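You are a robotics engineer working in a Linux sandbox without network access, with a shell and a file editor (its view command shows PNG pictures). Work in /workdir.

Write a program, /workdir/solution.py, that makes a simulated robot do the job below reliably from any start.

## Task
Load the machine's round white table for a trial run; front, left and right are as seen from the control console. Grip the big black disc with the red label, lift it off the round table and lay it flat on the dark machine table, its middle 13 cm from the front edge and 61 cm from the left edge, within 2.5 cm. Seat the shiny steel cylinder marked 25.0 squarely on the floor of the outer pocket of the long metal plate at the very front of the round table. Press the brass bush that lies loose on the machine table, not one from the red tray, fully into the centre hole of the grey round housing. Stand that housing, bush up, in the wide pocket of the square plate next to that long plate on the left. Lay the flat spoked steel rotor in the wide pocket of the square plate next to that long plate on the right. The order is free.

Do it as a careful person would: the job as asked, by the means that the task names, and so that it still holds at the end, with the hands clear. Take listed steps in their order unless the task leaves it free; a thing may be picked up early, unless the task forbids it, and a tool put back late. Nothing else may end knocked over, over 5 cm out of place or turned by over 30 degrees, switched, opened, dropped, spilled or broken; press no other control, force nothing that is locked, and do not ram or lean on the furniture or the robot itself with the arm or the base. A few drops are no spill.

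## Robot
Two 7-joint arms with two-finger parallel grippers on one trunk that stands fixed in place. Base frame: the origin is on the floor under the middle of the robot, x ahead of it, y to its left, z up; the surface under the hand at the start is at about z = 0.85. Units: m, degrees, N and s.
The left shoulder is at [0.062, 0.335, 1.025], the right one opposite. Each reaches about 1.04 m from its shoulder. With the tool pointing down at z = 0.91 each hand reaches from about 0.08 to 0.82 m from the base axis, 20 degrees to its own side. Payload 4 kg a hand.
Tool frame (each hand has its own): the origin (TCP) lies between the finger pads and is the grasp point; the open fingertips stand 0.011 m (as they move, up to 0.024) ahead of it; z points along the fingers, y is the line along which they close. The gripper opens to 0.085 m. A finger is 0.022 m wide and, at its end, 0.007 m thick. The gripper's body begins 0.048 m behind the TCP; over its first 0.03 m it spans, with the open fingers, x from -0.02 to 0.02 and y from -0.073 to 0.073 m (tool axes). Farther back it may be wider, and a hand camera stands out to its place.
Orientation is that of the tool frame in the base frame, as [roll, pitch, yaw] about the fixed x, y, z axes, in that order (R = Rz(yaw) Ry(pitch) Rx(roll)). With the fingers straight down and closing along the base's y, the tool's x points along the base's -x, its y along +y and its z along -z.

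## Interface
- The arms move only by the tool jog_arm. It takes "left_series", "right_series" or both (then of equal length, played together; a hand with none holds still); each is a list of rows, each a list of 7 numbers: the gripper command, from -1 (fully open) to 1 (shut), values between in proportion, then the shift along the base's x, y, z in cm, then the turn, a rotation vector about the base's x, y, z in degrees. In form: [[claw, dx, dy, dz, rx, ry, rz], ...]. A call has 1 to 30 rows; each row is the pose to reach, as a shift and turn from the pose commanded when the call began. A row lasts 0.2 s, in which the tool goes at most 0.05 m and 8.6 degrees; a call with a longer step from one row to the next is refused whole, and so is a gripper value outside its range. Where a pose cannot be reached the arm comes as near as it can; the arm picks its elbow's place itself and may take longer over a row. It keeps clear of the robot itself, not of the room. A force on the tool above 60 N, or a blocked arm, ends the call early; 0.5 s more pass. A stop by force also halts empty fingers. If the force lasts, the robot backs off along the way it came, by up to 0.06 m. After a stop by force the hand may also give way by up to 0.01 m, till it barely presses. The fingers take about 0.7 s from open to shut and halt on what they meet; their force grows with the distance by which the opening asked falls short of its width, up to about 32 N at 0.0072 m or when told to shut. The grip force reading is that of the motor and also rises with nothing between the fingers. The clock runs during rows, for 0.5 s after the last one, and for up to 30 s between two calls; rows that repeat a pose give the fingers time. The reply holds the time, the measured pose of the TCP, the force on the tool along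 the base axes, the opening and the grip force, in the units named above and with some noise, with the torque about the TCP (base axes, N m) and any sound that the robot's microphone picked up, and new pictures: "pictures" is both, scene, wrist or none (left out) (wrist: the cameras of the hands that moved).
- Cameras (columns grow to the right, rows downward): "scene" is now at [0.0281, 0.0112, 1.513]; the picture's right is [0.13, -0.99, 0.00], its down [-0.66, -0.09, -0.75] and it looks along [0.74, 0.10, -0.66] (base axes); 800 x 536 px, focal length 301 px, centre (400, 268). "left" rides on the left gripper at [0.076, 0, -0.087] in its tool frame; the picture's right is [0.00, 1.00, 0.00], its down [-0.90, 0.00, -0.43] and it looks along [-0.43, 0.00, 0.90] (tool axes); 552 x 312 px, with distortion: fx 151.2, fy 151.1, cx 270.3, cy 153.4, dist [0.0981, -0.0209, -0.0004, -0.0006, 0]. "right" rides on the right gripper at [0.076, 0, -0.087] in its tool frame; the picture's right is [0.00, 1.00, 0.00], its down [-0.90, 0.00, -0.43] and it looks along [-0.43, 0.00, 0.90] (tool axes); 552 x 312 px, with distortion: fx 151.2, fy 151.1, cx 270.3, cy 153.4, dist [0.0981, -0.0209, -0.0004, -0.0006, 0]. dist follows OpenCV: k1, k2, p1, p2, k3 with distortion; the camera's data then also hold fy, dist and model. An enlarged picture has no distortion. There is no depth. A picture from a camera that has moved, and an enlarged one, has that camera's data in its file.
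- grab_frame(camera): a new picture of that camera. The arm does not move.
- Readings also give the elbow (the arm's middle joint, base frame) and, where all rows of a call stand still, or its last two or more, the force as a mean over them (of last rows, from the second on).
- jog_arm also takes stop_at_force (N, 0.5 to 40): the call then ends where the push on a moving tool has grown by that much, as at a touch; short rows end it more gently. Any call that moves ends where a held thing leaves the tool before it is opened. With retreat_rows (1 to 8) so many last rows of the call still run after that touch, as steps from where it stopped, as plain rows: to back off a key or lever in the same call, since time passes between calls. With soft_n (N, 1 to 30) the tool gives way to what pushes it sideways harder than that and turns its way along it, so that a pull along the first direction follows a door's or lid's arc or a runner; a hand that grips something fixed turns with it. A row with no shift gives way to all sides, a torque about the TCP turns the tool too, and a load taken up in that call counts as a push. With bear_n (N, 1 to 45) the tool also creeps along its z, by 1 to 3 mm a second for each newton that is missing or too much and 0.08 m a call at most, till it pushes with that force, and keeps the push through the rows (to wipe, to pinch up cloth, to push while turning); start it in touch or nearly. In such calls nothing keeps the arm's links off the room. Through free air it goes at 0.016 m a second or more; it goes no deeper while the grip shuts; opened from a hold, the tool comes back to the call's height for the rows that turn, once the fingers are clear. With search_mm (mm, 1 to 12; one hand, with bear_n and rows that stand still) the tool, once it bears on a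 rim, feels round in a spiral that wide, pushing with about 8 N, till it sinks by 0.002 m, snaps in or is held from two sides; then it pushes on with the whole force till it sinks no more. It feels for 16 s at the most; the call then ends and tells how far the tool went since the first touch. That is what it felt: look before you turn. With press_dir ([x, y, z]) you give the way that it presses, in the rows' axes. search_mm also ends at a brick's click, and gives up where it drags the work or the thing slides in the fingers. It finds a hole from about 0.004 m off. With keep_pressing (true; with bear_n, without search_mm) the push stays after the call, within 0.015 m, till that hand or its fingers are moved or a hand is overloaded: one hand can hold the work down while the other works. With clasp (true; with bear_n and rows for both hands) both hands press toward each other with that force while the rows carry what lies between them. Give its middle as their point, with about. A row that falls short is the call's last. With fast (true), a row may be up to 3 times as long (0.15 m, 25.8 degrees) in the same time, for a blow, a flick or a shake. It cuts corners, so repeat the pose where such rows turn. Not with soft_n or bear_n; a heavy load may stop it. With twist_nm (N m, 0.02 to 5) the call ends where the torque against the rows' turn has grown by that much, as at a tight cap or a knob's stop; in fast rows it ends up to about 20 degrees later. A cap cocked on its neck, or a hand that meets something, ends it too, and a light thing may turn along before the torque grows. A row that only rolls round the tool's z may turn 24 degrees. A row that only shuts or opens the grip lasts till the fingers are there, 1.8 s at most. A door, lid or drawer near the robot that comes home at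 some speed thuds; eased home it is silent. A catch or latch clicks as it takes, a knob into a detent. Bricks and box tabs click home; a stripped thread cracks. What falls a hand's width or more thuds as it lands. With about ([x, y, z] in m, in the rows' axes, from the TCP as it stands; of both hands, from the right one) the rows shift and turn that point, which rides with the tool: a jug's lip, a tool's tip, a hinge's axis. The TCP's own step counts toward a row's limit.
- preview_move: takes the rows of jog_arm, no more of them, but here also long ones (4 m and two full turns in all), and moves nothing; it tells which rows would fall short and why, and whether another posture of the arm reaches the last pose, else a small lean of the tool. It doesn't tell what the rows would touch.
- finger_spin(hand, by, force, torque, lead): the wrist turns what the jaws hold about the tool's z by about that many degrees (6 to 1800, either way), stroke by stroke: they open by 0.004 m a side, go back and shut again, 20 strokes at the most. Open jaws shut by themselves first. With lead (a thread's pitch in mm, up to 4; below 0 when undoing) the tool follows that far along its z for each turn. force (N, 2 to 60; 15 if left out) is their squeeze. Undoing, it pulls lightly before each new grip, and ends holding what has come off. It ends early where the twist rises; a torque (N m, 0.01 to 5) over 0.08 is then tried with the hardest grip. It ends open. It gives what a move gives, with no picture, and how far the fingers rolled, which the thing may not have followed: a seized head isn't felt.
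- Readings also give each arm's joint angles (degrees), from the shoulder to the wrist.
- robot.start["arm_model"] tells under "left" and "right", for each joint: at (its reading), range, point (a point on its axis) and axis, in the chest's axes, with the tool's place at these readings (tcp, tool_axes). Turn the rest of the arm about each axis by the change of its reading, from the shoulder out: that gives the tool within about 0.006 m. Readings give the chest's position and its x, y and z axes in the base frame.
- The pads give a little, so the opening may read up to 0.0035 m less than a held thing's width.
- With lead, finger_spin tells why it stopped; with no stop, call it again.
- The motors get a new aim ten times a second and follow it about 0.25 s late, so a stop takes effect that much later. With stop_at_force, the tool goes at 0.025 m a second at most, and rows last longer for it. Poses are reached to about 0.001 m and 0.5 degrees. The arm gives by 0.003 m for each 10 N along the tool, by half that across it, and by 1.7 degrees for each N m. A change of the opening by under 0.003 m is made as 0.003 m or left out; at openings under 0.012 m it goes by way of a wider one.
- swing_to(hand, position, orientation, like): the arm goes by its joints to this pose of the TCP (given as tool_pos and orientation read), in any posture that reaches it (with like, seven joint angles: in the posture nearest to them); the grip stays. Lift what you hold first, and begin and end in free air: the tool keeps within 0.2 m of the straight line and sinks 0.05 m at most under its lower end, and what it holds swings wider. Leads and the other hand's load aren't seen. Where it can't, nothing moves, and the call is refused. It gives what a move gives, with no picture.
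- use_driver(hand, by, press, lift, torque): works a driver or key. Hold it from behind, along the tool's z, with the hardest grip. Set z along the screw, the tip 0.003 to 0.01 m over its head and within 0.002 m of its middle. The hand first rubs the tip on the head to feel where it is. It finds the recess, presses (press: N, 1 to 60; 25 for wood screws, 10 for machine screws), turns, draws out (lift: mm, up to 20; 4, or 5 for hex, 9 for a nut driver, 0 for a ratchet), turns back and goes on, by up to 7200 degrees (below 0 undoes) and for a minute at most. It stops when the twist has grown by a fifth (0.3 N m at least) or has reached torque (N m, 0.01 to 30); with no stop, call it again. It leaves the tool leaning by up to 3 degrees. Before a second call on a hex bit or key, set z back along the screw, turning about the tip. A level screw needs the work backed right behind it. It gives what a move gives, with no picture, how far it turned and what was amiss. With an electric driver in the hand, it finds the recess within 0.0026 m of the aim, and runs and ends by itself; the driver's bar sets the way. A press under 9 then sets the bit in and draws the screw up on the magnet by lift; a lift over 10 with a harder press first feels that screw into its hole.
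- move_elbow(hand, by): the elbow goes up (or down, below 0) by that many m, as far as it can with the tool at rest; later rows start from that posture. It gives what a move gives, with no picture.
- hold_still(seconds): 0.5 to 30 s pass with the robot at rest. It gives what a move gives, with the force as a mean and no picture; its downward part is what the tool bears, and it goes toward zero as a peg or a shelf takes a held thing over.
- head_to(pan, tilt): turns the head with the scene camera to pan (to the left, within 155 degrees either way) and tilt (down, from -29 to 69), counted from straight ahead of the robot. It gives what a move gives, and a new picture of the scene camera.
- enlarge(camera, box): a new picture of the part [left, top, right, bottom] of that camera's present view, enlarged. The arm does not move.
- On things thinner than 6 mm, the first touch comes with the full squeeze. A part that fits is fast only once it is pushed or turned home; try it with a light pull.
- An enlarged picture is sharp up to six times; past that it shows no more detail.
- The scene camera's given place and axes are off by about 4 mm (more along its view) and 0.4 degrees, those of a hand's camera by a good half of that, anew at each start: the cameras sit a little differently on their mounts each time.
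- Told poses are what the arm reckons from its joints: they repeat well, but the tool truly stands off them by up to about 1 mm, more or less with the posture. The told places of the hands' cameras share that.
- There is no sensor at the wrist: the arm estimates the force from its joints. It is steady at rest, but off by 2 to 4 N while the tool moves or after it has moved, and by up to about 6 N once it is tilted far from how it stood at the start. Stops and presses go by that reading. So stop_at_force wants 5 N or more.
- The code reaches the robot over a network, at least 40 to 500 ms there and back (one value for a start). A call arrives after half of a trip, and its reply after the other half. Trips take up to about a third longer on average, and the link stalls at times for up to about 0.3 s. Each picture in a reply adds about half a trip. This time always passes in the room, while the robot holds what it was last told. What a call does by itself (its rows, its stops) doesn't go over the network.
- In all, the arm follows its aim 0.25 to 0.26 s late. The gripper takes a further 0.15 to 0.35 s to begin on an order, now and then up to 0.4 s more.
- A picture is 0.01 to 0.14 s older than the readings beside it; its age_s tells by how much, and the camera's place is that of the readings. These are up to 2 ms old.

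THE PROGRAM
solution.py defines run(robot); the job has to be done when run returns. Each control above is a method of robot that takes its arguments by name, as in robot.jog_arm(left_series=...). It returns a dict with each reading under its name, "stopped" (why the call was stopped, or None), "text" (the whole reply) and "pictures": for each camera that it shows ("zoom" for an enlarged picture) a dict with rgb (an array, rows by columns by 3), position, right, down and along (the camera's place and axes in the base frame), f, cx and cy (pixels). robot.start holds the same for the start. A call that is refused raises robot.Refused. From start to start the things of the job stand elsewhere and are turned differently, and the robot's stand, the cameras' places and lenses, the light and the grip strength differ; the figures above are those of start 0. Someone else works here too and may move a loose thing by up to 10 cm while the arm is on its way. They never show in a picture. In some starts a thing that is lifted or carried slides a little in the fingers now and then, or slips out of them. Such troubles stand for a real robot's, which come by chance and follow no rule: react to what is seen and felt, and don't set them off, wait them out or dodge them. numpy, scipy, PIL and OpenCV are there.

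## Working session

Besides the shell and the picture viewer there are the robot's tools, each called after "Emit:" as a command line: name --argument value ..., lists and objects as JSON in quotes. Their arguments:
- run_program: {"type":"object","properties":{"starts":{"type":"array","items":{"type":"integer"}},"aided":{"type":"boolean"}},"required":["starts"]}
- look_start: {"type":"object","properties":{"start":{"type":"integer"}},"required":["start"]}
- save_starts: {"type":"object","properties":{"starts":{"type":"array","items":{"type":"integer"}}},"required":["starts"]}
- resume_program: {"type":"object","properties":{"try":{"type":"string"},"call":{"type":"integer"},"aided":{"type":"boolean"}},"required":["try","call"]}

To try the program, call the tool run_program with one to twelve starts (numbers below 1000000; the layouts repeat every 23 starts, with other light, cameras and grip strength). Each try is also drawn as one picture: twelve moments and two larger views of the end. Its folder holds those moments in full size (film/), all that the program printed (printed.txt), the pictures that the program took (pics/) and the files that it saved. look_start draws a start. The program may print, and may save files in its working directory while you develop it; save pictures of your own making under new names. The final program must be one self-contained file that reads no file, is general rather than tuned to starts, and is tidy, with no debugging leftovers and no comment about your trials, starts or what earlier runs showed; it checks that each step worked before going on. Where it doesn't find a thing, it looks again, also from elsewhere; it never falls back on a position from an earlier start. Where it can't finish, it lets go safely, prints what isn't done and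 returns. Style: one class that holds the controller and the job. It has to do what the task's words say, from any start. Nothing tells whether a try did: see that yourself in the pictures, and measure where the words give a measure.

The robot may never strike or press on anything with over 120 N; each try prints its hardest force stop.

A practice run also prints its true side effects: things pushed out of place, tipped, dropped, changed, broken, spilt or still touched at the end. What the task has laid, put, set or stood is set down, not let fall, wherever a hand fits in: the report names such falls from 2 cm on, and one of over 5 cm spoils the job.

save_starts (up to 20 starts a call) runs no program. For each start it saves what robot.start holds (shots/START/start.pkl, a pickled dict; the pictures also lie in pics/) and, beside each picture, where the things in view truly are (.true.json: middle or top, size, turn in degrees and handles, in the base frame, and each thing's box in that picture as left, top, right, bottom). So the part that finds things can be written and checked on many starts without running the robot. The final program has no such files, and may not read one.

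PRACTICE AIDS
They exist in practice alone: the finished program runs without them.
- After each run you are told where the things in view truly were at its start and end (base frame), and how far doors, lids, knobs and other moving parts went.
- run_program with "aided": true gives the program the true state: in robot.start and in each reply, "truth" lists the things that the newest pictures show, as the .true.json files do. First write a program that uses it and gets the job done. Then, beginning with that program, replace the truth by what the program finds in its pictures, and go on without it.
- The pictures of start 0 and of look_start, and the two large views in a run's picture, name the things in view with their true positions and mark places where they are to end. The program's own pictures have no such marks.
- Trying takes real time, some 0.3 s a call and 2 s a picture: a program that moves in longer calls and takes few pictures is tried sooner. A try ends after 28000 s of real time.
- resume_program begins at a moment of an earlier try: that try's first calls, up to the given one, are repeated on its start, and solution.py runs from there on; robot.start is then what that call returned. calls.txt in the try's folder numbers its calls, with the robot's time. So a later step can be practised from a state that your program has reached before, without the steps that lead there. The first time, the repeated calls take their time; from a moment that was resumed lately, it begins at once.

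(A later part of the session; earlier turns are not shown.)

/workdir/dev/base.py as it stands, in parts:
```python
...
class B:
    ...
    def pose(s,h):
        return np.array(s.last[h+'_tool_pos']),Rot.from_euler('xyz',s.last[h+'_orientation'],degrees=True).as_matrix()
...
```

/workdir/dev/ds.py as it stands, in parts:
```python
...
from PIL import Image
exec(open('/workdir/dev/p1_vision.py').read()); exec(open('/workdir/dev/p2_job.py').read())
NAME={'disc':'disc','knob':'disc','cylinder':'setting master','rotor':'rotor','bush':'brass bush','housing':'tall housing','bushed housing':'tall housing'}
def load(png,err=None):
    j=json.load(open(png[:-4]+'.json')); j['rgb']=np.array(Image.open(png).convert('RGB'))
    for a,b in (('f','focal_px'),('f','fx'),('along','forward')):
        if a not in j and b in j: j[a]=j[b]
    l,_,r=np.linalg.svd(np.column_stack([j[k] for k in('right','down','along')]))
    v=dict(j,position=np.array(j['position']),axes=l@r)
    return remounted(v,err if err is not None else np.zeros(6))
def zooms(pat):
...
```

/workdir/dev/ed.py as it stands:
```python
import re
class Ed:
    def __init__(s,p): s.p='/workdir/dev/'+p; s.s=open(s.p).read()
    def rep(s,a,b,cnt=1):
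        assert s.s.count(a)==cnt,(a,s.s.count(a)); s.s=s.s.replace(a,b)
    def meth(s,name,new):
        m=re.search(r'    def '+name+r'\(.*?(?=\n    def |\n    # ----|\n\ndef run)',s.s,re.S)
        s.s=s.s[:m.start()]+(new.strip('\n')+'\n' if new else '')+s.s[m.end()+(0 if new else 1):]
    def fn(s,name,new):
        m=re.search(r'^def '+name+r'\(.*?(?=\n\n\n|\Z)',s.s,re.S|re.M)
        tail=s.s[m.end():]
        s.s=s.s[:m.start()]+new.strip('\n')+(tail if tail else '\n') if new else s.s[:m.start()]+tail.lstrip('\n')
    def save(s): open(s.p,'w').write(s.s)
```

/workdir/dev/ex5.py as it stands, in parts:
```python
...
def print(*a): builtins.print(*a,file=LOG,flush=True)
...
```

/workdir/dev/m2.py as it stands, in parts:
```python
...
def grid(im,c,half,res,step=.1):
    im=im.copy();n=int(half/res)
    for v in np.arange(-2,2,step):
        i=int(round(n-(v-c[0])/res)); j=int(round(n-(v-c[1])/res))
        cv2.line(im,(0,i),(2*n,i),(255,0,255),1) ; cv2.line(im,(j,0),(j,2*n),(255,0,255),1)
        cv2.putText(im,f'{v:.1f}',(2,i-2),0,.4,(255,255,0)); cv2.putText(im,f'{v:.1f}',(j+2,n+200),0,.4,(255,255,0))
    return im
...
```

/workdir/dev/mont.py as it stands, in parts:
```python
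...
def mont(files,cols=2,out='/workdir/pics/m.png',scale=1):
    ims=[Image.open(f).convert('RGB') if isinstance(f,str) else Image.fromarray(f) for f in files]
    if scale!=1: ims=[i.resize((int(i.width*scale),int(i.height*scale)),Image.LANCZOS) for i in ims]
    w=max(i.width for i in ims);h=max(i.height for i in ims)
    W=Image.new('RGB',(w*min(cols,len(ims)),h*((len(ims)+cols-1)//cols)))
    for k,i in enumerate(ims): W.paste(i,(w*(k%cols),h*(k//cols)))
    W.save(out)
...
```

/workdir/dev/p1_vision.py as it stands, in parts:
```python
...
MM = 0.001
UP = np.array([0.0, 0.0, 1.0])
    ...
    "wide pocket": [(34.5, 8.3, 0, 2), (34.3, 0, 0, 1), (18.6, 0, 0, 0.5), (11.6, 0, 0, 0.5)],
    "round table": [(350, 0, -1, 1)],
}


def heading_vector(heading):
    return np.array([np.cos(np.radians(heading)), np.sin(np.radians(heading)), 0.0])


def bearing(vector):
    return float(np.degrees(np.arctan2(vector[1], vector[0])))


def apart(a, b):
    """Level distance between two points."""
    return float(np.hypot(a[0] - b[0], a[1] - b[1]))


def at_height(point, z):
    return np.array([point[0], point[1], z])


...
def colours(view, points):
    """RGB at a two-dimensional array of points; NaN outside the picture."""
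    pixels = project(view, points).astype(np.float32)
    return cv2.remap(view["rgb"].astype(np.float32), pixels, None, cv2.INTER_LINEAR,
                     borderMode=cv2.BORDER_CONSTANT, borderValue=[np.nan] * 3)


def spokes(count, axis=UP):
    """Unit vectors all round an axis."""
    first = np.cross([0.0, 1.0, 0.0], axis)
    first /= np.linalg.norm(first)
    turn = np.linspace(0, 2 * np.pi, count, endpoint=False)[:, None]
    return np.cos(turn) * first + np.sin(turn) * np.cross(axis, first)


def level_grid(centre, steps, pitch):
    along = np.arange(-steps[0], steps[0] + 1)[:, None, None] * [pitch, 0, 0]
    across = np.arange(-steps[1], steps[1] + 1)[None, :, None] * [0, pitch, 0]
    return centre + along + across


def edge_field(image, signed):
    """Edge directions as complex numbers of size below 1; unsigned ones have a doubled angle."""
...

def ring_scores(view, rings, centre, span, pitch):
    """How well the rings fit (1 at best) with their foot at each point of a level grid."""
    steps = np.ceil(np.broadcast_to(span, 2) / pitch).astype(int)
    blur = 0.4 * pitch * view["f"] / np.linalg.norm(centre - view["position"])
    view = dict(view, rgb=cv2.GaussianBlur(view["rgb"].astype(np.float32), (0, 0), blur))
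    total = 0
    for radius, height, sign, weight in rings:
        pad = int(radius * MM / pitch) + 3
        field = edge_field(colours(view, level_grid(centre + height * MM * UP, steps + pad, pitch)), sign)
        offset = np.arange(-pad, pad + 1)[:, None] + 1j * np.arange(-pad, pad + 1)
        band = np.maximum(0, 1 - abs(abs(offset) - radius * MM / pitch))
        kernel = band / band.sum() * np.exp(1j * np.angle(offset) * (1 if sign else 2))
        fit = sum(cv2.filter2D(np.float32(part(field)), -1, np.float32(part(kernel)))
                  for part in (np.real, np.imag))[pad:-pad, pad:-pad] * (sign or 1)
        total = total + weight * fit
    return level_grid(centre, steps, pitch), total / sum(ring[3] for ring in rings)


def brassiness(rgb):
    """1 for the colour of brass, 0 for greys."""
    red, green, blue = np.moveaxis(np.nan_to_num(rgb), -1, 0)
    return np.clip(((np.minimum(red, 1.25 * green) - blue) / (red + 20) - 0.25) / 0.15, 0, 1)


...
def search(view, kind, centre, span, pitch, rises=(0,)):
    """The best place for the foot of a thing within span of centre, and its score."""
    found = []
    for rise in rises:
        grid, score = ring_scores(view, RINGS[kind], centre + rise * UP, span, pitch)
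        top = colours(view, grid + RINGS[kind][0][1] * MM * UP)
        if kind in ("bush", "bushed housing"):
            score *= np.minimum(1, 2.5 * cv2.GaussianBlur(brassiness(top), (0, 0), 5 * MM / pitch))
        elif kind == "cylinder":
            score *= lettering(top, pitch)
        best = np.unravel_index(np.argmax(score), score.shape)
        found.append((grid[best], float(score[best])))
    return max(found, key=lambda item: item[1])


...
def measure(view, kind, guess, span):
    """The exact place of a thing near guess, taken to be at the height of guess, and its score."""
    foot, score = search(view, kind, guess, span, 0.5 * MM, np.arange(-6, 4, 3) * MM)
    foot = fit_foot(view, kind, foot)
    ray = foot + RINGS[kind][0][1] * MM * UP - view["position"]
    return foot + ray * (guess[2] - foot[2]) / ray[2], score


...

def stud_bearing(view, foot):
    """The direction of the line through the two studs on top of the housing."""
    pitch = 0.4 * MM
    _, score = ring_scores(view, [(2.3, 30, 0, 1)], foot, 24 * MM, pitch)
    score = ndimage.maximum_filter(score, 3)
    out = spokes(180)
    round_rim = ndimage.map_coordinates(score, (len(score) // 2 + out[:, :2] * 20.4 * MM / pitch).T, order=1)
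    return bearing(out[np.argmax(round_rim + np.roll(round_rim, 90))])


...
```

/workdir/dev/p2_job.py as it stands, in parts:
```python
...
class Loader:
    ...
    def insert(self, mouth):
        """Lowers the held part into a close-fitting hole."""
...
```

```bash
cd /workdir/dev && cat > /tmp/e.py <<'E'
import sys; sys.path.insert(0,'/workdir/dev')
from ed import Ed
e=Ed('p1_vision.py')
e.rep('''    "round table": [(350, 0, -1, 1)],
}
''','''    "round table": [(350, 0, -1, 1)],
}

# The parts that can overturn, as round pieces from foot to top: radius and both ends in mm from
# the part's middle. Then the tilts at which they rest, each with the height of that middle.
PIECES = {
    "bush": [(3.8, -9.75, -9.75), (6, -9.75, -3.25), (10.5, -3.25, 3.25), (3.8, 3.25, 3.25)],
    "cylinder": [(24, -12.5, 12.5)],
    "rotor": [(10.5, -4.5, -4.5), (27, -4.5, 4.5), (10.5, 4.5, 7.5)],
    "bushed housing": [(6.1, -11.25, -11.25), (24, -11.25, 11.25), (10.5, 11.25, 17.75)],
}
RESTS = {
    "bush": {0: 9.75, 48: 10.5, 90: 10.5, 180: 3.25},
    "cylinder": {90: 24, 180: 12.5},
    "rotor": {0: 4.5, 90: 27, 180: 7.5},
    "bushed housing": {0: 11.25, 90: 24, 180: 18.75},
}
''')
e.rep('''def stud_bearing(view, foot):''','''def sketch(kind, middle, axis, eye, pad, pitch):
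    """The edge field of a drawing of a part, as seen from eye on the level plane through its middle."""
    canvas = np.zeros((2 * pad + 1, 2 * pad + 1, 3), np.uint8)
    order = 1 if (eye - middle) @ axis > 0 else -1
    for index, (radius, *ends) in enumerate(PIECES[kind][::order]):
        rays = np.array([middle + (end * axis + radius * spokes(36, axis)) * MM for end in ends[::order]]) - eye
        rims = eye - middle + rays * (middle[2] - eye[2]) / rays[..., 2:]
        rims = np.ascontiguousarray(16 * (pad + rims[..., 1::-1] / pitch), np.int32)
        shade = 255 * (index % 2)
        cv2.fillConvexPoly(canvas, cv2.convexHull(rims.reshape(-1, 2)), (shade, 255, 0), cv2.LINE_AA, 4)
        cv2.fillConvexPoly(canvas, rims[1], (shade, 0, 255), cv2.LINE_AA, 4)
    return edge_field(np.float32(canvas), False)


def resting_poses(view, kind, centre, span, pitch):
    """Yields the best fit for each way in which a part may lie near centre: score, middle, tilt, azimuth."""
    steps, pad = np.full(2, int(span / pitch)), int(0.04 / pitch)
    for tilt, height in RESTS[kind].items():
        middle = centre + height * MM * UP
        field = level_edges(view, middle, steps + pad, pitch, False)
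        for azimuth in range(5, 360, 10) if tilt % 180 else [0]:
            axis = np.cos(np.radians(tilt)) * UP + np.sin(np.radians(tilt)) * heading_vector(azimuth)
            kernel = sketch(kind, middle, axis, view["position"], pad, pitch)
            kernel *= abs(kernel) ** 8
            score = correlate(field, kernel / abs(kernel).sum())
            best = np.unravel_index(np.argmax(score), score.shape)
            yield float(score[best]), level_grid(middle, steps, pitch)[best], tilt, azimuth


def stud_bearing(view, foot):''')
e.fn('ring_scores','''def level_edges(view, centre, steps, pitch, signed):
    """The edge field of a picture, laid out on a level grid."""
    blur = 0.4 * pitch * view["f"] / np.linalg.norm(centre - view["position"])
    view = dict(view, rgb=cv2.GaussianBlur(view["rgb"].astype(np.float32), (0, 0), blur))
    return edge_field(colours(view, level_grid(centre, steps, pitch)), signed)


def correlate(field, kernel):
    pad = len(kernel) // 2
    return sum(cv2.filter2D(np.float32(part(field)), -1, np.float32(part(kernel)))
               for part in (np.real, np.imag))[pad:-pad, pad:-pad]


def ring_scores(view, rings, centre, span, pitch):
    """How well the rings fit (1 at best) with their foot at each point of a level grid."""
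    steps = np.ceil(np.broadcast_to(span, 2) / pitch).astype(int)
    total = 0
    for radius, height, sign, weight in rings:
        pad = int(radius * MM / pitch) + 3
        field = level_edges(view, centre + height * MM * UP, steps + pad, pitch, sign)
        offset = np.arange(-pad, pad + 1)[:, None] + 1j * np.arange(-pad, pad + 1)
        band = np.maximum(0, 1 - abs(abs(offset) - radius * MM / pitch))
        kernel = band / band.sum() * np.exp(1j * np.angle(offset) * (1 if sign else 2))
        total = total + weight * (sign or 1) * correlate(field, kernel)
    return level_grid(centre, steps, pitch), total / sum(ring[3] for ring in rings)''')
e.save()
E
python3 /tmp/e.py
cat > t7.py <<'E'
import sys,pickle,time; sys.path.insert(0,'/workdir/dev')
from ds import *; from mont import mont
D=[d for f in sorted(glob.glob('/workdir/runs/01[56]*/flips.pkl')) for d in pickle.load(open(f,'rb'))]
D.sort(key=lambda d:(d['kind'],d['tag']))
if __name__=='__main__':
  for d in D:
    k=d['kind']; c=d['places'][k]; t=time.time()
    P=sorted(resting_poses(d['close'],k,c,0.025,0.7*MM),key=lambda p:-p[0])
    by={}
    for p in P: by.setdefault(p[2],p)
    tr=np.array(d['true'][0]['centre']) if d['true'] else c
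    f,s=measure(d['close'],k,c,0.02)
    print(k[:8],d['tag'],' '.join(f'{t_}:{p[0]:.2f}' for t_,p in by.items()),'az',P[0][3],'err',np.round((P[0][1]-tr)[:2]*1000),f'up {s:.2f}',f'{time.time()-t:.1f}s')
  mont([d['wide']['rgb'] for d in D if d['kind']=='cylinder' and d['tag']<360][:6],3,scale=0.65)
E
python3 t7.py
```

```text
bush 48 180:0.71 48:0.69 0:0.64 90:0.42 az 0 err [0. 0.] up 0.60 0.9s
bush 48 48:0.64 180:0.63 0:0.51 90:0.46 az 275 err [-0. -1.] up 0.60 0.9s
bush 48 48:0.73 180:0.70 0:0.62 90:0.48 az 275 err [ 1. -2.] up 0.61 0.8s
bush 55 180:0.74 48:0.65 0:0.62 90:0.54 az 0 err [1. 2.] up 0.68 1.0s
bush 90 48:0.53 180:0.51 90:0.50 0:0.47 az 305 err [3. 4.] up 0.50 0.9s
bush 90 90:0.56 180:0.49 48:0.48 0:0.47 az 265 err [-0. -3.] up 0.49 0.9s
bush 90 90:0.51 48:0.46 0:0.36 180:0.34 az 265 err [-0. -3.] up 0.40 0.9s
bush 90 90:0.53 48:0.47 0:0.46 180:0.44 az 275 err [ 1. -2.] up 0.48 0.8s
bush 180 180:0.88 0:0.74 48:0.65 90:0.41 az 0 err [2. 1.] up 0.95 0.9s
bush 180 180:0.91 0:0.84 48:0.71 90:0.43 az 0 err [-0.  1.] up 0.97 0.9s
bush 180 180:0.81 0:0.68 48:0.59 90:0.40 az 0 err [ 0. -0.] up 0.96 0.7s
bush 180 180:0.92 0:0.85 48:0.72 90:0.39 az 0 err [1. 1.] up 0.96 1.0s
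bush 360 0:0.86 180:0.79 48:0.69 90:0.44 az 0 err [0. 2.] up 0.98 1.0s
bush 360 0:0.87 180:0.79 48:0.68 90:0.44 az 0 err [1. 1.] up 0.98 0.7s
bushed h 90 90:0.35 0:0.23 180:0.19 az 5 err [ -8. -17.] up 0.19 0.5s
bushed h 90 90:0.44 0:0.25 180:0.24 az 85 err [-1.  7.] up 0.15 0.5s
bushed h 90 90:0.51 180:0.35 0:0.34 az 95 err [2. 7.] up 0.24 0.6s
bushed h 180 180:0.63 0:0.61 90:0.35 az 0 err [ 3. -0.] up 0.23 0.6s
bushed h 180 0:0.59 180:0.58 90:0.36 az 0 err [-1.  1.] up 0.18 0.6s
bushed h 180 180:0.59 0:0.56 90:0.28 az 0 err [1. 1.] up 0.21 0.6s
bushed h 360 0:0.64 180:0.42 90:0.31 az 0 err [2. 1.] up 0.90 0.5s
bushed h 360 0:0.65 180:0.48 90:0.35 az 0 err [1. 2.] up 0.90 0.5s
bushed h 360 0:0.66 180:0.53 90:0.39 az 0 err [2. 2.] up 0.91 0.7s
cylinder 90 90:0.53 180:0.44 az 275 err [-11.  -3.] up 0.43 0.5s
cylinder 90 90:0.52 180:0.44 az 165 err [-19.   6.] up 0.41 0.4s
cylinder 90 90:0.46 180:0.39 az 265 err [ 0. -1.] up 0.39 0.5s
cylinder 180 180:0.71 90:0.39 az 0 err [-1. -0.] up 0.44 0.5s
cylinder 180 180:0.72 90:0.47 az 0 err [1. 1.] up 0.36 0.5s
cylinder 180 180:0.81 90:0.39 az 0 err [ 1. -1.] up 0.73 0.5s
cylinder 360 180:0.72 90:0.36 az 0 err [-1. -0.] up 0.99 0.5s
cylinder 360 180:0.70 90:0.44 az 0 err [1. 1.] up 0.99 0.5s
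cylinder 360 180:0.81 90:0.36 az 0 err [ 1. -1.] up 0.99 0.4s
rotor 180 0:0.66 180:0.59 90:0.39 az 0 err [2. 1.] up 0.87 0.5s
rotor 180 0:0.69 180:0.64 90:0.39 az 0 err [-0.  2.] up 0.91 0.5s
rotor 180 0:0.65 180:0.59 90:0.32 az 0 err [1. 3.] up 0.94 0.5s
rotor 360 0:0.55 180:0.48 90:0.37 az 0 err [2. 1.] up 0.87 0.5s
rotor 360 0:0.57 180:0.50 90:0.41 az 0 err [-1.  2.] up 0.90 0.6s
rotor 360 0:0.62 180:0.56 90:0.30 az 0 err [1. 2.] up 0.91 0.7s
```

View /workdir/pics/m.png

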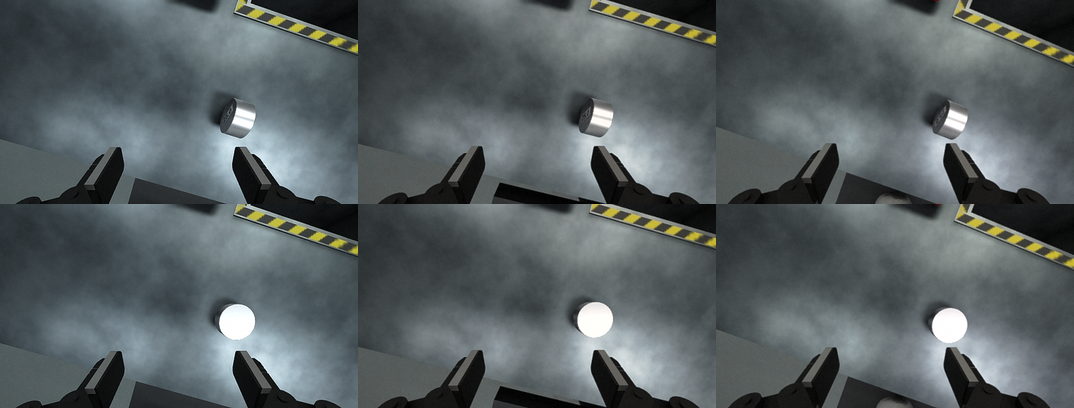

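```bash
cd /workdir/dev && cat > /tmp/a.py <<'E'
import sys; sys.path.insert(0,'/workdir/dev')
from t7 import *
def thin(image,lo,hi):
    image=cv2.GaussianBlur(np.sqrt(np.nan_to_num(image)+8)*15,(0,0),0.7)
    return cv2.Canny(np.uint8(image),lo,hi,L2gradient=True)
ims=[]
sel=[0,4,8,14,15,17,20,23,24,26,32,35]
for i in sel:
    d=D[i]; c=d['places'][d['kind']]
    im=colours(d['close'],level_grid(c+[0,0,.012],(85,85),.5*MM))
    ims.append(np.uint8(np.nan_to_num(im))); ims.append(np.dstack([thin(im,25,60)]*3))
mont(ims,6)
E
python3 /tmp/a.py
```

```text
(no output)
```

View /workdir/pics/m.png

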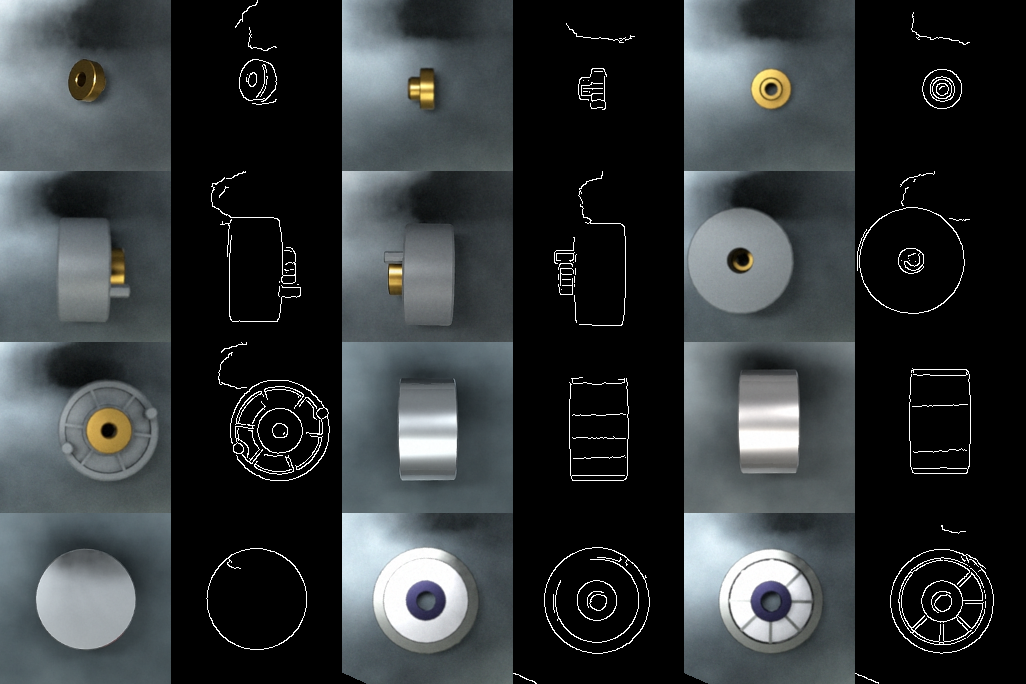

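```bash
cd /workdir/dev && cat > /tmp/e.py <<'E'
import sys; sys.path.insert(0,'/workdir/dev')
from ed import Ed
import re
e=Ed('p1_vision.py')
a=e.s.index('# The parts that can overturn'); b=e.s.index('def heading_vector')
e.s=e.s[:a]+'''# The parts that can overturn, in mm. Pieces: radius and both ends of each round piece from foot
# to top, counted from the part's middle. Rests: that middle's height for each tilt at which the
# part can lie. Band: the radii between which one face shows edges and the other is plain.
SHAPES = {
    "bush": dict(pieces=[(3.7, -9.7, -9.7), (5.8, -9.5, -3), (10.3, -3, 3), (3.7, 3.2, 3.2)],
                 rests={0: 9.7, 48: 10.5, 90: 10.5, 180: 3.2}, band=(5, 7.5), plain=0),
    "cylinder": dict(pieces=[(23.8, -12.3, 12.3)],
                     rests={0: 12.5, 90: 24, 180: 12.5}, band=(0, 11), plain=180),
    "rotor": dict(pieces=[(10.3, -4.5, -4.5), (26.7, -4.3, 4.3), (10.3, 4.3, 7.3)],
                  rests={0: 4.5, 90: 27, 180: 7.5}, band=(12.5, 18), plain=180),
    "bushed housing": dict(pieces=[(6.1, -11.2, -11.2), (23.8, -11, 11), (10.3, 11, 17.5)],
                           rests={0: 11.2, 90: 24, 180: 18.8}, band=(9, 21), plain=180),
}


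'''+e.s[b:]
e.fn('level_edges','''def level_picture(view, centre, steps, pitch):
    """A picture laid out on a level grid."""
    blur = 0.4 * pitch * view["f"] / np.linalg.norm(centre - view["position"])
    view = dict(view, rgb=cv2.GaussianBlur(view["rgb"].astype(np.float32), (0, 0), blur))
    return colours(view, level_grid(centre, steps, pitch))''')
e.rep('''level_edges(view, centre + height * MM * UP, steps + pad, pitch, sign)''','''edge_field(level_picture(view, centre + height * MM * UP, steps + pad, pitch), sign)''')
e.fn('sketch','''def thin_edges(image):
    """Directions, as doubled angles, along the sharp edges of a picture; 0 elsewhere."""
    tones = cv2.GaussianBlur(15 * np.sqrt(np.nan_to_num(image) + 8), (0, 0), 0.6)
    return np.exp(1j * np.angle(edge_field(image, False))) * (cv2.Canny(np.uint8(tones), 30, 60, L2gradient=True) > 0)


def sketch(pieces, middle, axis, eye, pad, pitch):
    """A drawing of a part, as it appears from eye on the level plane through its middle."""
    canvas = np.zeros((2 * pad + 1, 2 * pad + 1, 3), np.uint8)
    order = 1 if (eye - middle) @ axis > 0 else -1
    for index, (radius, *ends) in enumerate(pieces[::order]):
        rays = np.array([middle + (end * axis + radius * spokes(36, axis)) * MM for end in ends[::order]]) - eye
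        rims = eye - middle + rays * (middle[2] - eye[2]) / rays[..., 2:]
        rims = np.ascontiguousarray(16 * (pad + rims[..., 1::-1] / pitch), np.int32)
        shade = 255 * (index % 2)
        cv2.fillConvexPoly(canvas, cv2.convexHull(rims.reshape(-1, 2)), (shade, 255, 0), shift=4)
        cv2.fillConvexPoly(canvas, rims[1], (shade, 0, 255), shift=4)
    return np.float32(canvas)''')
e.fn('resting_poses','''def resting_poses(view, kind, centre, span, pitch):
    """Yields the best fit for each way in which a part may lie near centre: score, middle, tilt, azimuth."""
    steps, pad = np.full(2, int(span / pitch)), int(0.04 / pitch)
    for tilt, height in SHAPES[kind]["rests"].items():
        middle = centre + height * MM * UP
        edges = thin_edges(level_picture(view, middle, steps + pad, pitch))
        distance, nearest = ndimage.distance_transform_edt(edges == 0, return_indices=True)
        field = edges[tuple(nearest)] * np.exp(-(distance / 2.2) ** 2)
        for azimuth in range(4, 360, 8) if tilt % 180 else [0]:
            axis = np.cos(np.radians(tilt)) * UP + np.sin(np.radians(tilt)) * heading_vector(azimuth)
            outline = thin_edges(sketch(SHAPES[kind]["pieces"], middle, axis, view["position"], pad, pitch))
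            score = correlate(field, outline / np.count_nonzero(outline))
            best = np.unravel_index(np.argmax(score), score.shape)
            yield float(score[best]), level_grid(middle, steps, pitch)[best], tilt, azimuth


def face_edges(view, kind, middle):
    pitch=0.5*MM; steps=np.full(2,50)
    radius=np.linalg.norm(level_grid(np.zeros(3),steps,pitch),axis=2)/MM
    inner,outer=SHAPES[kind]["band"]
    return abs(thin_edges(level_picture(view, middle, steps, pitch)))[(radius>=inner)&(radius<outer)].mean()''')
e.save()
E
python3 /tmp/e.py
cat > t7.py <<'E'
import sys,pickle,time; sys.path.insert(0,'/workdir/dev')
from ds import *; from mont import mont
D=[d for f in sorted(glob.glob('/workdir/runs/01[56]*/flips.pkl')) for d in pickle.load(open(f,'rb'))]
D.sort(key=lambda d:(d['kind'],d['tag']))
def one(d):
    k=d['kind']; c=d['places'][k]; t=time.time()
    p=max(resting_poses(d['close'],k,c,0.03,1*MM),key=lambda p:p[0])
    P=sorted(resting_poses(d['close'],k,at_height(p[1],.85),0.01,(0.3 if k=='bush' else .6)*MM),key=lambda p:-p[0])
    by={}
    for p in P: by.setdefault(p[2],p)
    opp=max([p[0] for p in P if p[2]==P[0][2] and abs((p[3]-P[0][3]+180)%360-180)>30]+[0])
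    tr=np.array(d['true'][0]['centre']) if d['true'] else c
    W=sorted([p for x in (-.08,0,.08) for y in (-.08,0,.08) for p in resting_poses(d['wide'],k,d['centre']+[x,y+.02,0],0.04,(1 if k=='bush' else 1.5)*MM)],key=lambda p:-p[0])
    good=max([p[0] for p in W if apart(p[1],tr)<.02]+[0]); bad=max([p[0] for p in W if apart(p[1],tr)>.04]+[0])
    return ' '.join(map(str,(k[:8],d['tag'],' '.join(f'{t_}:{p[0]:.2f}' for t_,p in by.items()),'az',P[0][3],f'opp {opp:.2f} err',np.round((P[0][1]-tr)[:2]*1000),f'face {face_edges(d["close"],k,P[0][1]):.3f} wide {good:.2f}/{bad:.2f}',f'{time.time()-t:.0f}s')))
if __name__=='__main__':
    from multiprocessing import Pool
    print('\n'.join(Pool(4).map(one,D)))
E
python3 t7.py
```

```text
bush 48 48:0.75 0:0.49 180:0.42 90:0.30 az 260 opp 0.49 err [-1. -1.] face 0.143 wide 0.60/0.56 26s
bush 48 48:0.70 0:0.48 180:0.42 90:0.27 az 260 opp 0.47 err [-1. -3.] face 0.112 wide 0.55/0.78 18s
bush 48 48:0.71 0:0.49 180:0.42 90:0.31 az 276 opp 0.49 err [ 0. -2.] face 0.143 wide 0.55/0.54 24s
bush 55 48:0.64 0:0.46 180:0.43 90:0.29 az 92 opp 0.47 err [1. 2.] face 0.140 wide 0.69/0.53 23s
bush 90 90:0.52 48:0.24 0:0.20 180:0.17 az 92 opp 0.42 err [1. 3.] face 0.158 wide 0.52/0.53 27s
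bush 90 90:0.64 48:0.27 0:0.24 180:0.16 az 268 opp 0.47 err [ 0. -3.] face 0.151 wide 0.44/0.55 32s
bush 90 90:0.61 0:0.24 48:0.20 180:0.16 az 268 opp 0.48 err [-1. -3.] face 0.153 wide 0.43/0.81 27s
bush 90 90:0.58 0:0.24 48:0.22 180:0.17 az 276 opp 0.52 err [ 0. -2.] face 0.153 wide 0.47/0.49 32s
bush 180 180:0.76 0:0.54 48:0.51 90:0.27 az 0 opp 0.00 err [2. 1.] face 0.378 wide 0.74/0.55 22s
bush 180 180:0.78 0:0.69 48:0.62 90:0.28 az 0 opp 0.00 err [-1.  1.] face 0.349 wide 0.79/0.54 29s
bush 180 180:0.74 0:0.54 48:0.52 90:0.28 az 0 opp 0.00 err [-0. -1.] face 0.316 wide 0.76/0.79 22s
bush 180 180:0.76 0:0.62 48:0.54 90:0.28 az 0 opp 0.00 err [0. 0.] face 0.329 wide 0.75/0.56 14s
bush 360 0:0.82 180:0.63 48:0.49 90:0.28 az 0 opp 0.00 err [-0.  1.] face 0.000 wide 0.81/0.56 24s
bush 360 0:0.77 180:0.62 48:0.44 90:0.28 az 0 opp 0.00 err [1. 1.] face 0.000 wide 0.81/0.57 22s
bushed h 90 90:0.35 180:0.17 0:0.15 az 268 opp 0.34 err [ 1. -2.] face 0.059 wide 0.47/0.33 7s
bushed h 90 90:0.47 180:0.15 0:0.13 az 268 opp 0.30 err [-1.  4.] face 0.066 wide 0.55/0.43 5s
bushed h 90 90:0.44 180:0.17 0:0.14 az 268 opp 0.38 err [1. 4.] face 0.064 wide 0.49/0.38 3s
bushed h 180 180:0.76 0:0.55 90:0.32 az 0 opp 0.00 err [2. 0.] face 0.000 wide 0.72/0.33 3s
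bushed h 180 180:0.76 0:0.60 90:0.22 az 0 opp 0.00 err [-1.  0.] face 0.000 wide 0.76/0.44 7s
bushed h 180 180:0.71 0:0.63 90:0.23 az 0 opp 0.00 err [0. 0.] face 0.000 wide 0.79/0.38 7s
bushed h 360 0:0.77 180:0.35 90:0.31 az 0 opp 0.00 err [ 2. -0.] face 0.134 wide 0.67/0.32 4s
bushed h 360 0:0.73 180:0.37 90:0.25 az 0 opp 0.00 err [0. 1.] face 0.162 wide 0.68/0.44 5s
bushed h 360 0:0.71 180:0.36 90:0.25 az 0 opp 0.00 err [0. 1.] face 0.149 wide 0.74/0.38 5s
cylinder 90 90:0.38 0:0.17 180:0.17 az 92 opp 0.35 err [-1. -0.] face 0.050 wide 0.62/0.45 8s
cylinder 90 90:0.46 0:0.22 180:0.22 az 268 opp 0.44 err [-0. -0.] face 0.048 wide 0.60/0.44 8s
cylinder 90 90:0.54 0:0.19 180:0.19 az 268 opp 0.50 err [0. 0.] face 0.046 wide 0.60/0.43 7s
cylinder 180 0:0.76 180:0.76 90:0.18 az 0 opp 0.00 err [-0. -0.] face 0.000 wide 0.75/0.47 4s
cylinder 180 0:0.76 180:0.76 90:0.17 az 0 opp 0.00 err [-1.  0.] face 0.000 wide 0.74/0.41 6s
cylinder 180 0:0.89 180:0.89 90:0.20 az 0 opp 0.00 err [ 1. -1.] face 0.000 wide 0.80/0.43 8s
cylinder 360 0:0.80 180:0.80 90:0.30 az 0 opp 0.00 err [-0. -0.] face 0.233 wide 0.74/0.47 5s
cylinder 360 0:0.76 180:0.76 90:0.29 az 0 opp 0.00 err [0. 0.] face 0.234 wide 0.72/0.42 6s
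cylinder 360 0:0.88 180:0.88 90:0.31 az 0 opp 0.00 err [ 0. -1.] face 0.229 wide 0.80/0.42 8s
rotor 180 0:0.85 180:0.75 90:0.17 az 0 opp 0.00 err [ 1. -0.] face 0.000 wide 0.85/0.72 5s
rotor 180 0:0.84 180:0.73 90:0.15 az 0 opp 0.00 err [-1.  1.] face 0.000 wide 0.83/0.65 4s
rotor 180 0:0.68 180:0.56 90:0.19 az 0 opp 0.00 err [0. 1.] face 0.000 wide 0.82/0.67 7s
rotor 360 0:0.79 180:0.63 90:0.19 az 0 opp 0.00 err [2. 0.] face 0.064 wide 0.85/0.70 6s
rotor 360 0:0.72 180:0.55 90:0.21 az 0 opp 0.00 err [-2.  1.] face 0.065 wide 0.83/0.67 4s
rotor 360 0:0.70 180:0.56 90:0.25 az 0 opp 0.00 err [0. 1.] face 0.071 wide 0.84/0.62 3s
```

```bash
cd /workdir/dev && cat > /tmp/e.py <<'E'
import sys; sys.path.insert(0,'/workdir/dev')
from ed import Ed
e=Ed('p1_vision.py')
e.fn('sketch','''def sketch(pieces, axis, eye, pad, pitch):
    """A drawing of a part on the level plane through its middle, as seen from eye, counted from there."""
    canvas = np.zeros((2 * pad + 1, 2 * pad + 1, 3), np.uint8)
    abreast = eye @ axis / MM
    for index, (radius, low, high) in enumerate(sorted(pieces, key=lambda piece: -abs(np.mean(piece[1:]) - abreast))):
        rays = np.array([(end * axis + radius * spokes(36, axis)) * MM for end in (low, high)]) - eye
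        rims = eye - rays * eye[2] / rays[..., 2:]
        rims = np.ascontiguousarray(16 * (pad + rims[..., 1::-1] / pitch), np.int32)
        shade = 255 * (index % 2)
        cv2.fillConvexPoly(canvas, cv2.convexHull(rims.reshape(-1, 2)), (shade, 255, 0), shift=4)
        if not low <= abreast <= high:
            cv2.fillConvexPoly(canvas, rims[int(abreast > high)], (shade, 0, 255), shift=4)
    return np.float32(canvas)''')
e.fn('resting_poses','''def best_pose(view, kind, centre, span, pitch):
    """How a part most likely lies within span of centre: score, its middle, and tilt and azimuth of its axis."""
    pieces, poses = SHAPES[kind]["pieces"], []
    steps, pad = np.full(2, int(span / pitch)), int(1.6 * max(pieces)[0] * MM / pitch)
    for tilt, height in SHAPES[kind]["rests"].items():
        middle = centre + height * MM * UP
        edges = thin_edges(level_picture(view, middle, steps + pad, pitch))
        distance, nearest = ndimage.distance_transform_edt(edges == 0, return_indices=True)
        field = edges[tuple(nearest)] * np.exp(-(distance / 2.2) ** 2)
        grid = level_grid(middle, steps, pitch)
        tint = brassiness(colours(view, grid), pitch) if kind == "bush" else 1
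        for azimuth in range(3, 360, 6) if tilt % 180 else [0]:
            axis = np.cos(np.radians(tilt)) * UP + np.sin(np.radians(tilt)) * heading_vector(azimuth)
            outline = thin_edges(sketch(pieces, axis, view["position"] - middle, pad, pitch))
            score = tint * correlate(field, outline / np.count_nonzero(outline))
            best = np.unravel_index(np.argmax(score), score.shape)
            poses.append((float(score[best]), grid[best], tilt, azimuth))
    return max(poses, key=lambda pose: pose[0])''')
e.fn('face_edges','''def measure_pose(view, kind, guess):
    """The same from close above, where the face of a part that lies flat tells which side is up."""
    middle = best_pose(view, kind, guess, 0.03, MM)[1]
    score, middle, tilt, azimuth = best_pose(view, kind, at_height(middle, guess[2]), 0.01, 0.4 * MM)
    if tilt % 180 == 0:
        steps, (inner, outer), plain = np.full(2, 50), SHAPES[kind]["band"], SHAPES[kind]["plain"]
        radius = np.linalg.norm(level_grid(0, steps, 0.5), axis=2)
        edges = thin_edges(level_picture(view, middle, steps, 0.5 * MM))[(inner <= radius) & (radius < outer)]
        tilt = plain if abs(edges).mean() < 0.02 else 180 - plain
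    return score, middle, tilt, azimuth''')
e.fn('brassiness','''def brassiness(rgb, pitch):
    """1 where a level picture shows brass round about, 0 on greys."""
    red, green, blue = np.moveaxis(np.nan_to_num(rgb), -1, 0)
    brass = np.clip(((np.minimum(red, 1.25 * green) - blue) / (red + 20) - 0.25) / 0.15, 0, 1)
    return np.minimum(1, 2.5 * cv2.GaussianBlur(brass, (0, 0), 5 * MM / pitch))''')
e.rep('''score *= np.minimum(1, 2.5 * cv2.GaussianBlur(brassiness(top), (0, 0), 5 * MM / pitch))''','''score *= brassiness(top, pitch)''')
e.save()
E
python3 /tmp/e.py
cat > t7.py <<'E'
import sys,pickle,time; sys.path.insert(0,'/workdir/dev')
from ds import *; from mont import mont
cv2.setNumThreads(1)
D=[d for f in sorted(glob.glob('/workdir/runs/01[56]*/flips.pkl')) for d in pickle.load(open(f,'rb'))]
D=sorted([d for d in D if d['tag']<360],key=lambda d:(d['kind'],d['tag']))
def face(view,kind,middle):
    steps,(inner,outer)=np.full(2,50),SHAPES[kind]['band']; radius = np.linalg.norm(level_grid(0, steps, 0.5), axis=2)
    return abs(thin_edges(level_picture(view, middle, steps, 0.5 * MM))[(inner <= radius) & (radius < outer)]).mean()
def one(d):
    k=d['kind']; c=d['places'][k]; t=time.time()
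    p=measure_pose(d['close'],k,c)
    tr=np.array(d['true'][0]['centre']) if d['true'] else c
    W=[best_pose(d['wide'],k,d['centre']+[x,y+.02,0],0.04,MM) for x in (-.08,0,.08) for y in (-.08,0,.08)]
    good=max([p[0] for p in W if apart(p[1],tr)<.02]+[0]); bad=max([p[0] for p in W if apart(p[1],tr)>.04 and p[1][0]<d['middle'][0]-.467 and all(apart(p[1],q)>.03 for q in d['places'].values())]+[0])
    return f"{k[:8]} {d['tag']}: {p[2]} {p[0]:.2f} az{p[3]} wide {good:.2f}/{bad:.2f} {time.time()-t:.0f}s"
def two(z):
    v=load(z['file'],z['err']); p=measure_pose(v,z['model'],z['guess']); return z['model'],p[0],p[2],face(v,z['model'],p[1]),z['file']
if __name__=='__main__':
    from multiprocessing import Pool
    P=Pool(4); print(' | '.join(P.map(one,D)))
    Z=[z for z in zooms('0[01]*') if z['model'] in SHAPES and 'inspect' in z['stack'] and z['score']>.5 and z['guess'][2]<.86 and z['true'] and z['true'][1]<5 and '016' not in z['run'] and '015' not in z['run']]
    R=P.map(two,Z)
    for k in SHAPES:
        r=[x for x in R if x[0]==k]; print(k,len(r),'score min %.2f'%min(x[1] for x in r),'face',np.round(np.percentile([x[3] for x in r],[0,10,90,100]),3),[x[2:] for x in r if x[2]])
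E
python3 t7.py
```

```text
bush 48: 48 0.74 az261 wide 0.60/0.00 11s | bush 48: 48 0.69 az261 wide 0.54/-0.00 12s | bush 48: 48 0.75 az279 wide 0.55/-0.00 11s | bush 55: 48 0.66 az93 wide 0.69/-0.00 13s | bush 90: 90 0.64 az93 wide 0.53/0.00 10s | bush 90: 90 0.66 az267 wide 0.47/0.00 13s | bush 90: 90 0.64 az267 wide 0.44/-0.00 10s | bush 90: 90 0.67 az273 wide 0.47/-0.00 12s | bush 180: 180 0.78 az0 wide 0.74/0.00 12s | bush 180: 180 0.77 az0 wide 0.79/0.00 9s | bush 180: 180 0.77 az0 wide 0.76/-0.00 13s | bush 180: 180 0.76 az0 wide 0.75/-0.00 9s | bushed h 90: 90 0.39 az267 wide 0.42/0.32 12s | bushed h 90: 90 0.50 az267 wide 0.51/0.39 9s | bushed h 90: 90 0.52 az273 wide 0.55/0.37 12s | bushed h 180: 180 0.75 az0 wide 0.73/0.35 9s | bushed h 180: 180 0.66 az0 wide 0.81/0.39 9s | bushed h 180: 180 0.62 az0 wide 0.80/0.32 10s | cylinder 90: 90 0.45 az93 wide 0.65/0.40 9s | cylinder 90: 90 0.53 az93 wide 0.61/0.34 9s | cylinder 90: 90 0.63 az87 wide 0.62/0.37 8s | cylinder 180: 180 0.62 az0 wide 0.71/0.41 9s | cylinder 180: 180 0.70 az0 wide 0.73/0.33 9s | cylinder 180: 180 0.85 az0 wide 0.78/0.36 9s | rotor 180: 180 0.85 az0 wide 0.82/0.67 6s | rotor 180: 180 0.84 az0 wide 0.84/0.54 5s | rotor 180: 180 0.69 az0 wide 0.82/0.62 6sTraceback (most recent call last):
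  File "/workdir/dev/t7.py", line 21, in <module>
    Z=[z for z in zooms('0[01]*') if z['model'] in SHAPES and 'inspect' in z['stack'] and z['score']>.5 and z['guess'][2]<.86 and z['true'] and z['true'][1]<5 and '016' not in z['run'] and '015' not in z['run']]
                  ~~~~~^^^^^^^^^^
  File "/workdir/dev/ds.py", line 16, in zooms
    for l in open(d+'/log.txt'):
             ~~~~^^^^^^^^^^^^^^
FileNotFoundError: [Errno 2] No such file or directory: '/workdir/runs/003_start0/log.txt'
```

```bash
cd /workdir/dev && sed -i "s/zooms('0\[01\]\*')/zooms('01[0-4]*')/; s/P=Pool(4); print(' | '.join(P.map(one,D)))/P=Pool(4)/" t7.py && python3 t7.py; cat > /tmp/a.py <<'E'
import sys; sys.path.insert(0,'/workdir/dev')
from t7 import *
ims=[]
for d in [d for d in D if d['tag']==90 and d['kind']!='bush'][:5]:
    k=d['kind']; s,m,t,a=measure_pose(d['close'],k,d['places'][k]); pad=95
    e=thin_edges(level_picture(d['close'],m,(pad,pad),.4*MM)); axis=heading_vector(a)
    o=thin_edges(sketch(SHAPES[k]['pieces'],axis,d['close']['position']-m,pad,.4*MM))
    ims.append(np.uint8(np.dstack([abs(o),abs(e),abs(e)])*255))
mont(ims,5)
E
python3 /tmp/a.py
```

```text
bush 50 score min 0.70 face [0.    0.    0.    0.046] [(180, np.float32(0.020408163), '/workdir/runs/012_start19/pics/167_zoom.png'), (180, np.float32(0.045918368), '/workdir/runs/013_start6/pics/299_zoom.png'), (180, np.float32(0.030612245), '/workdir/runs/014_start4/pics/087_zoom.png')]
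cylinder 33 score min 0.52 face [0.151 0.153 0.229 0.241] []
rotor 56 score min 0.48 face [0.047 0.064 0.107 0.115] []
bushed housing 49 score min 0.48 face [0.085 0.099 0.148 0.166] []
```

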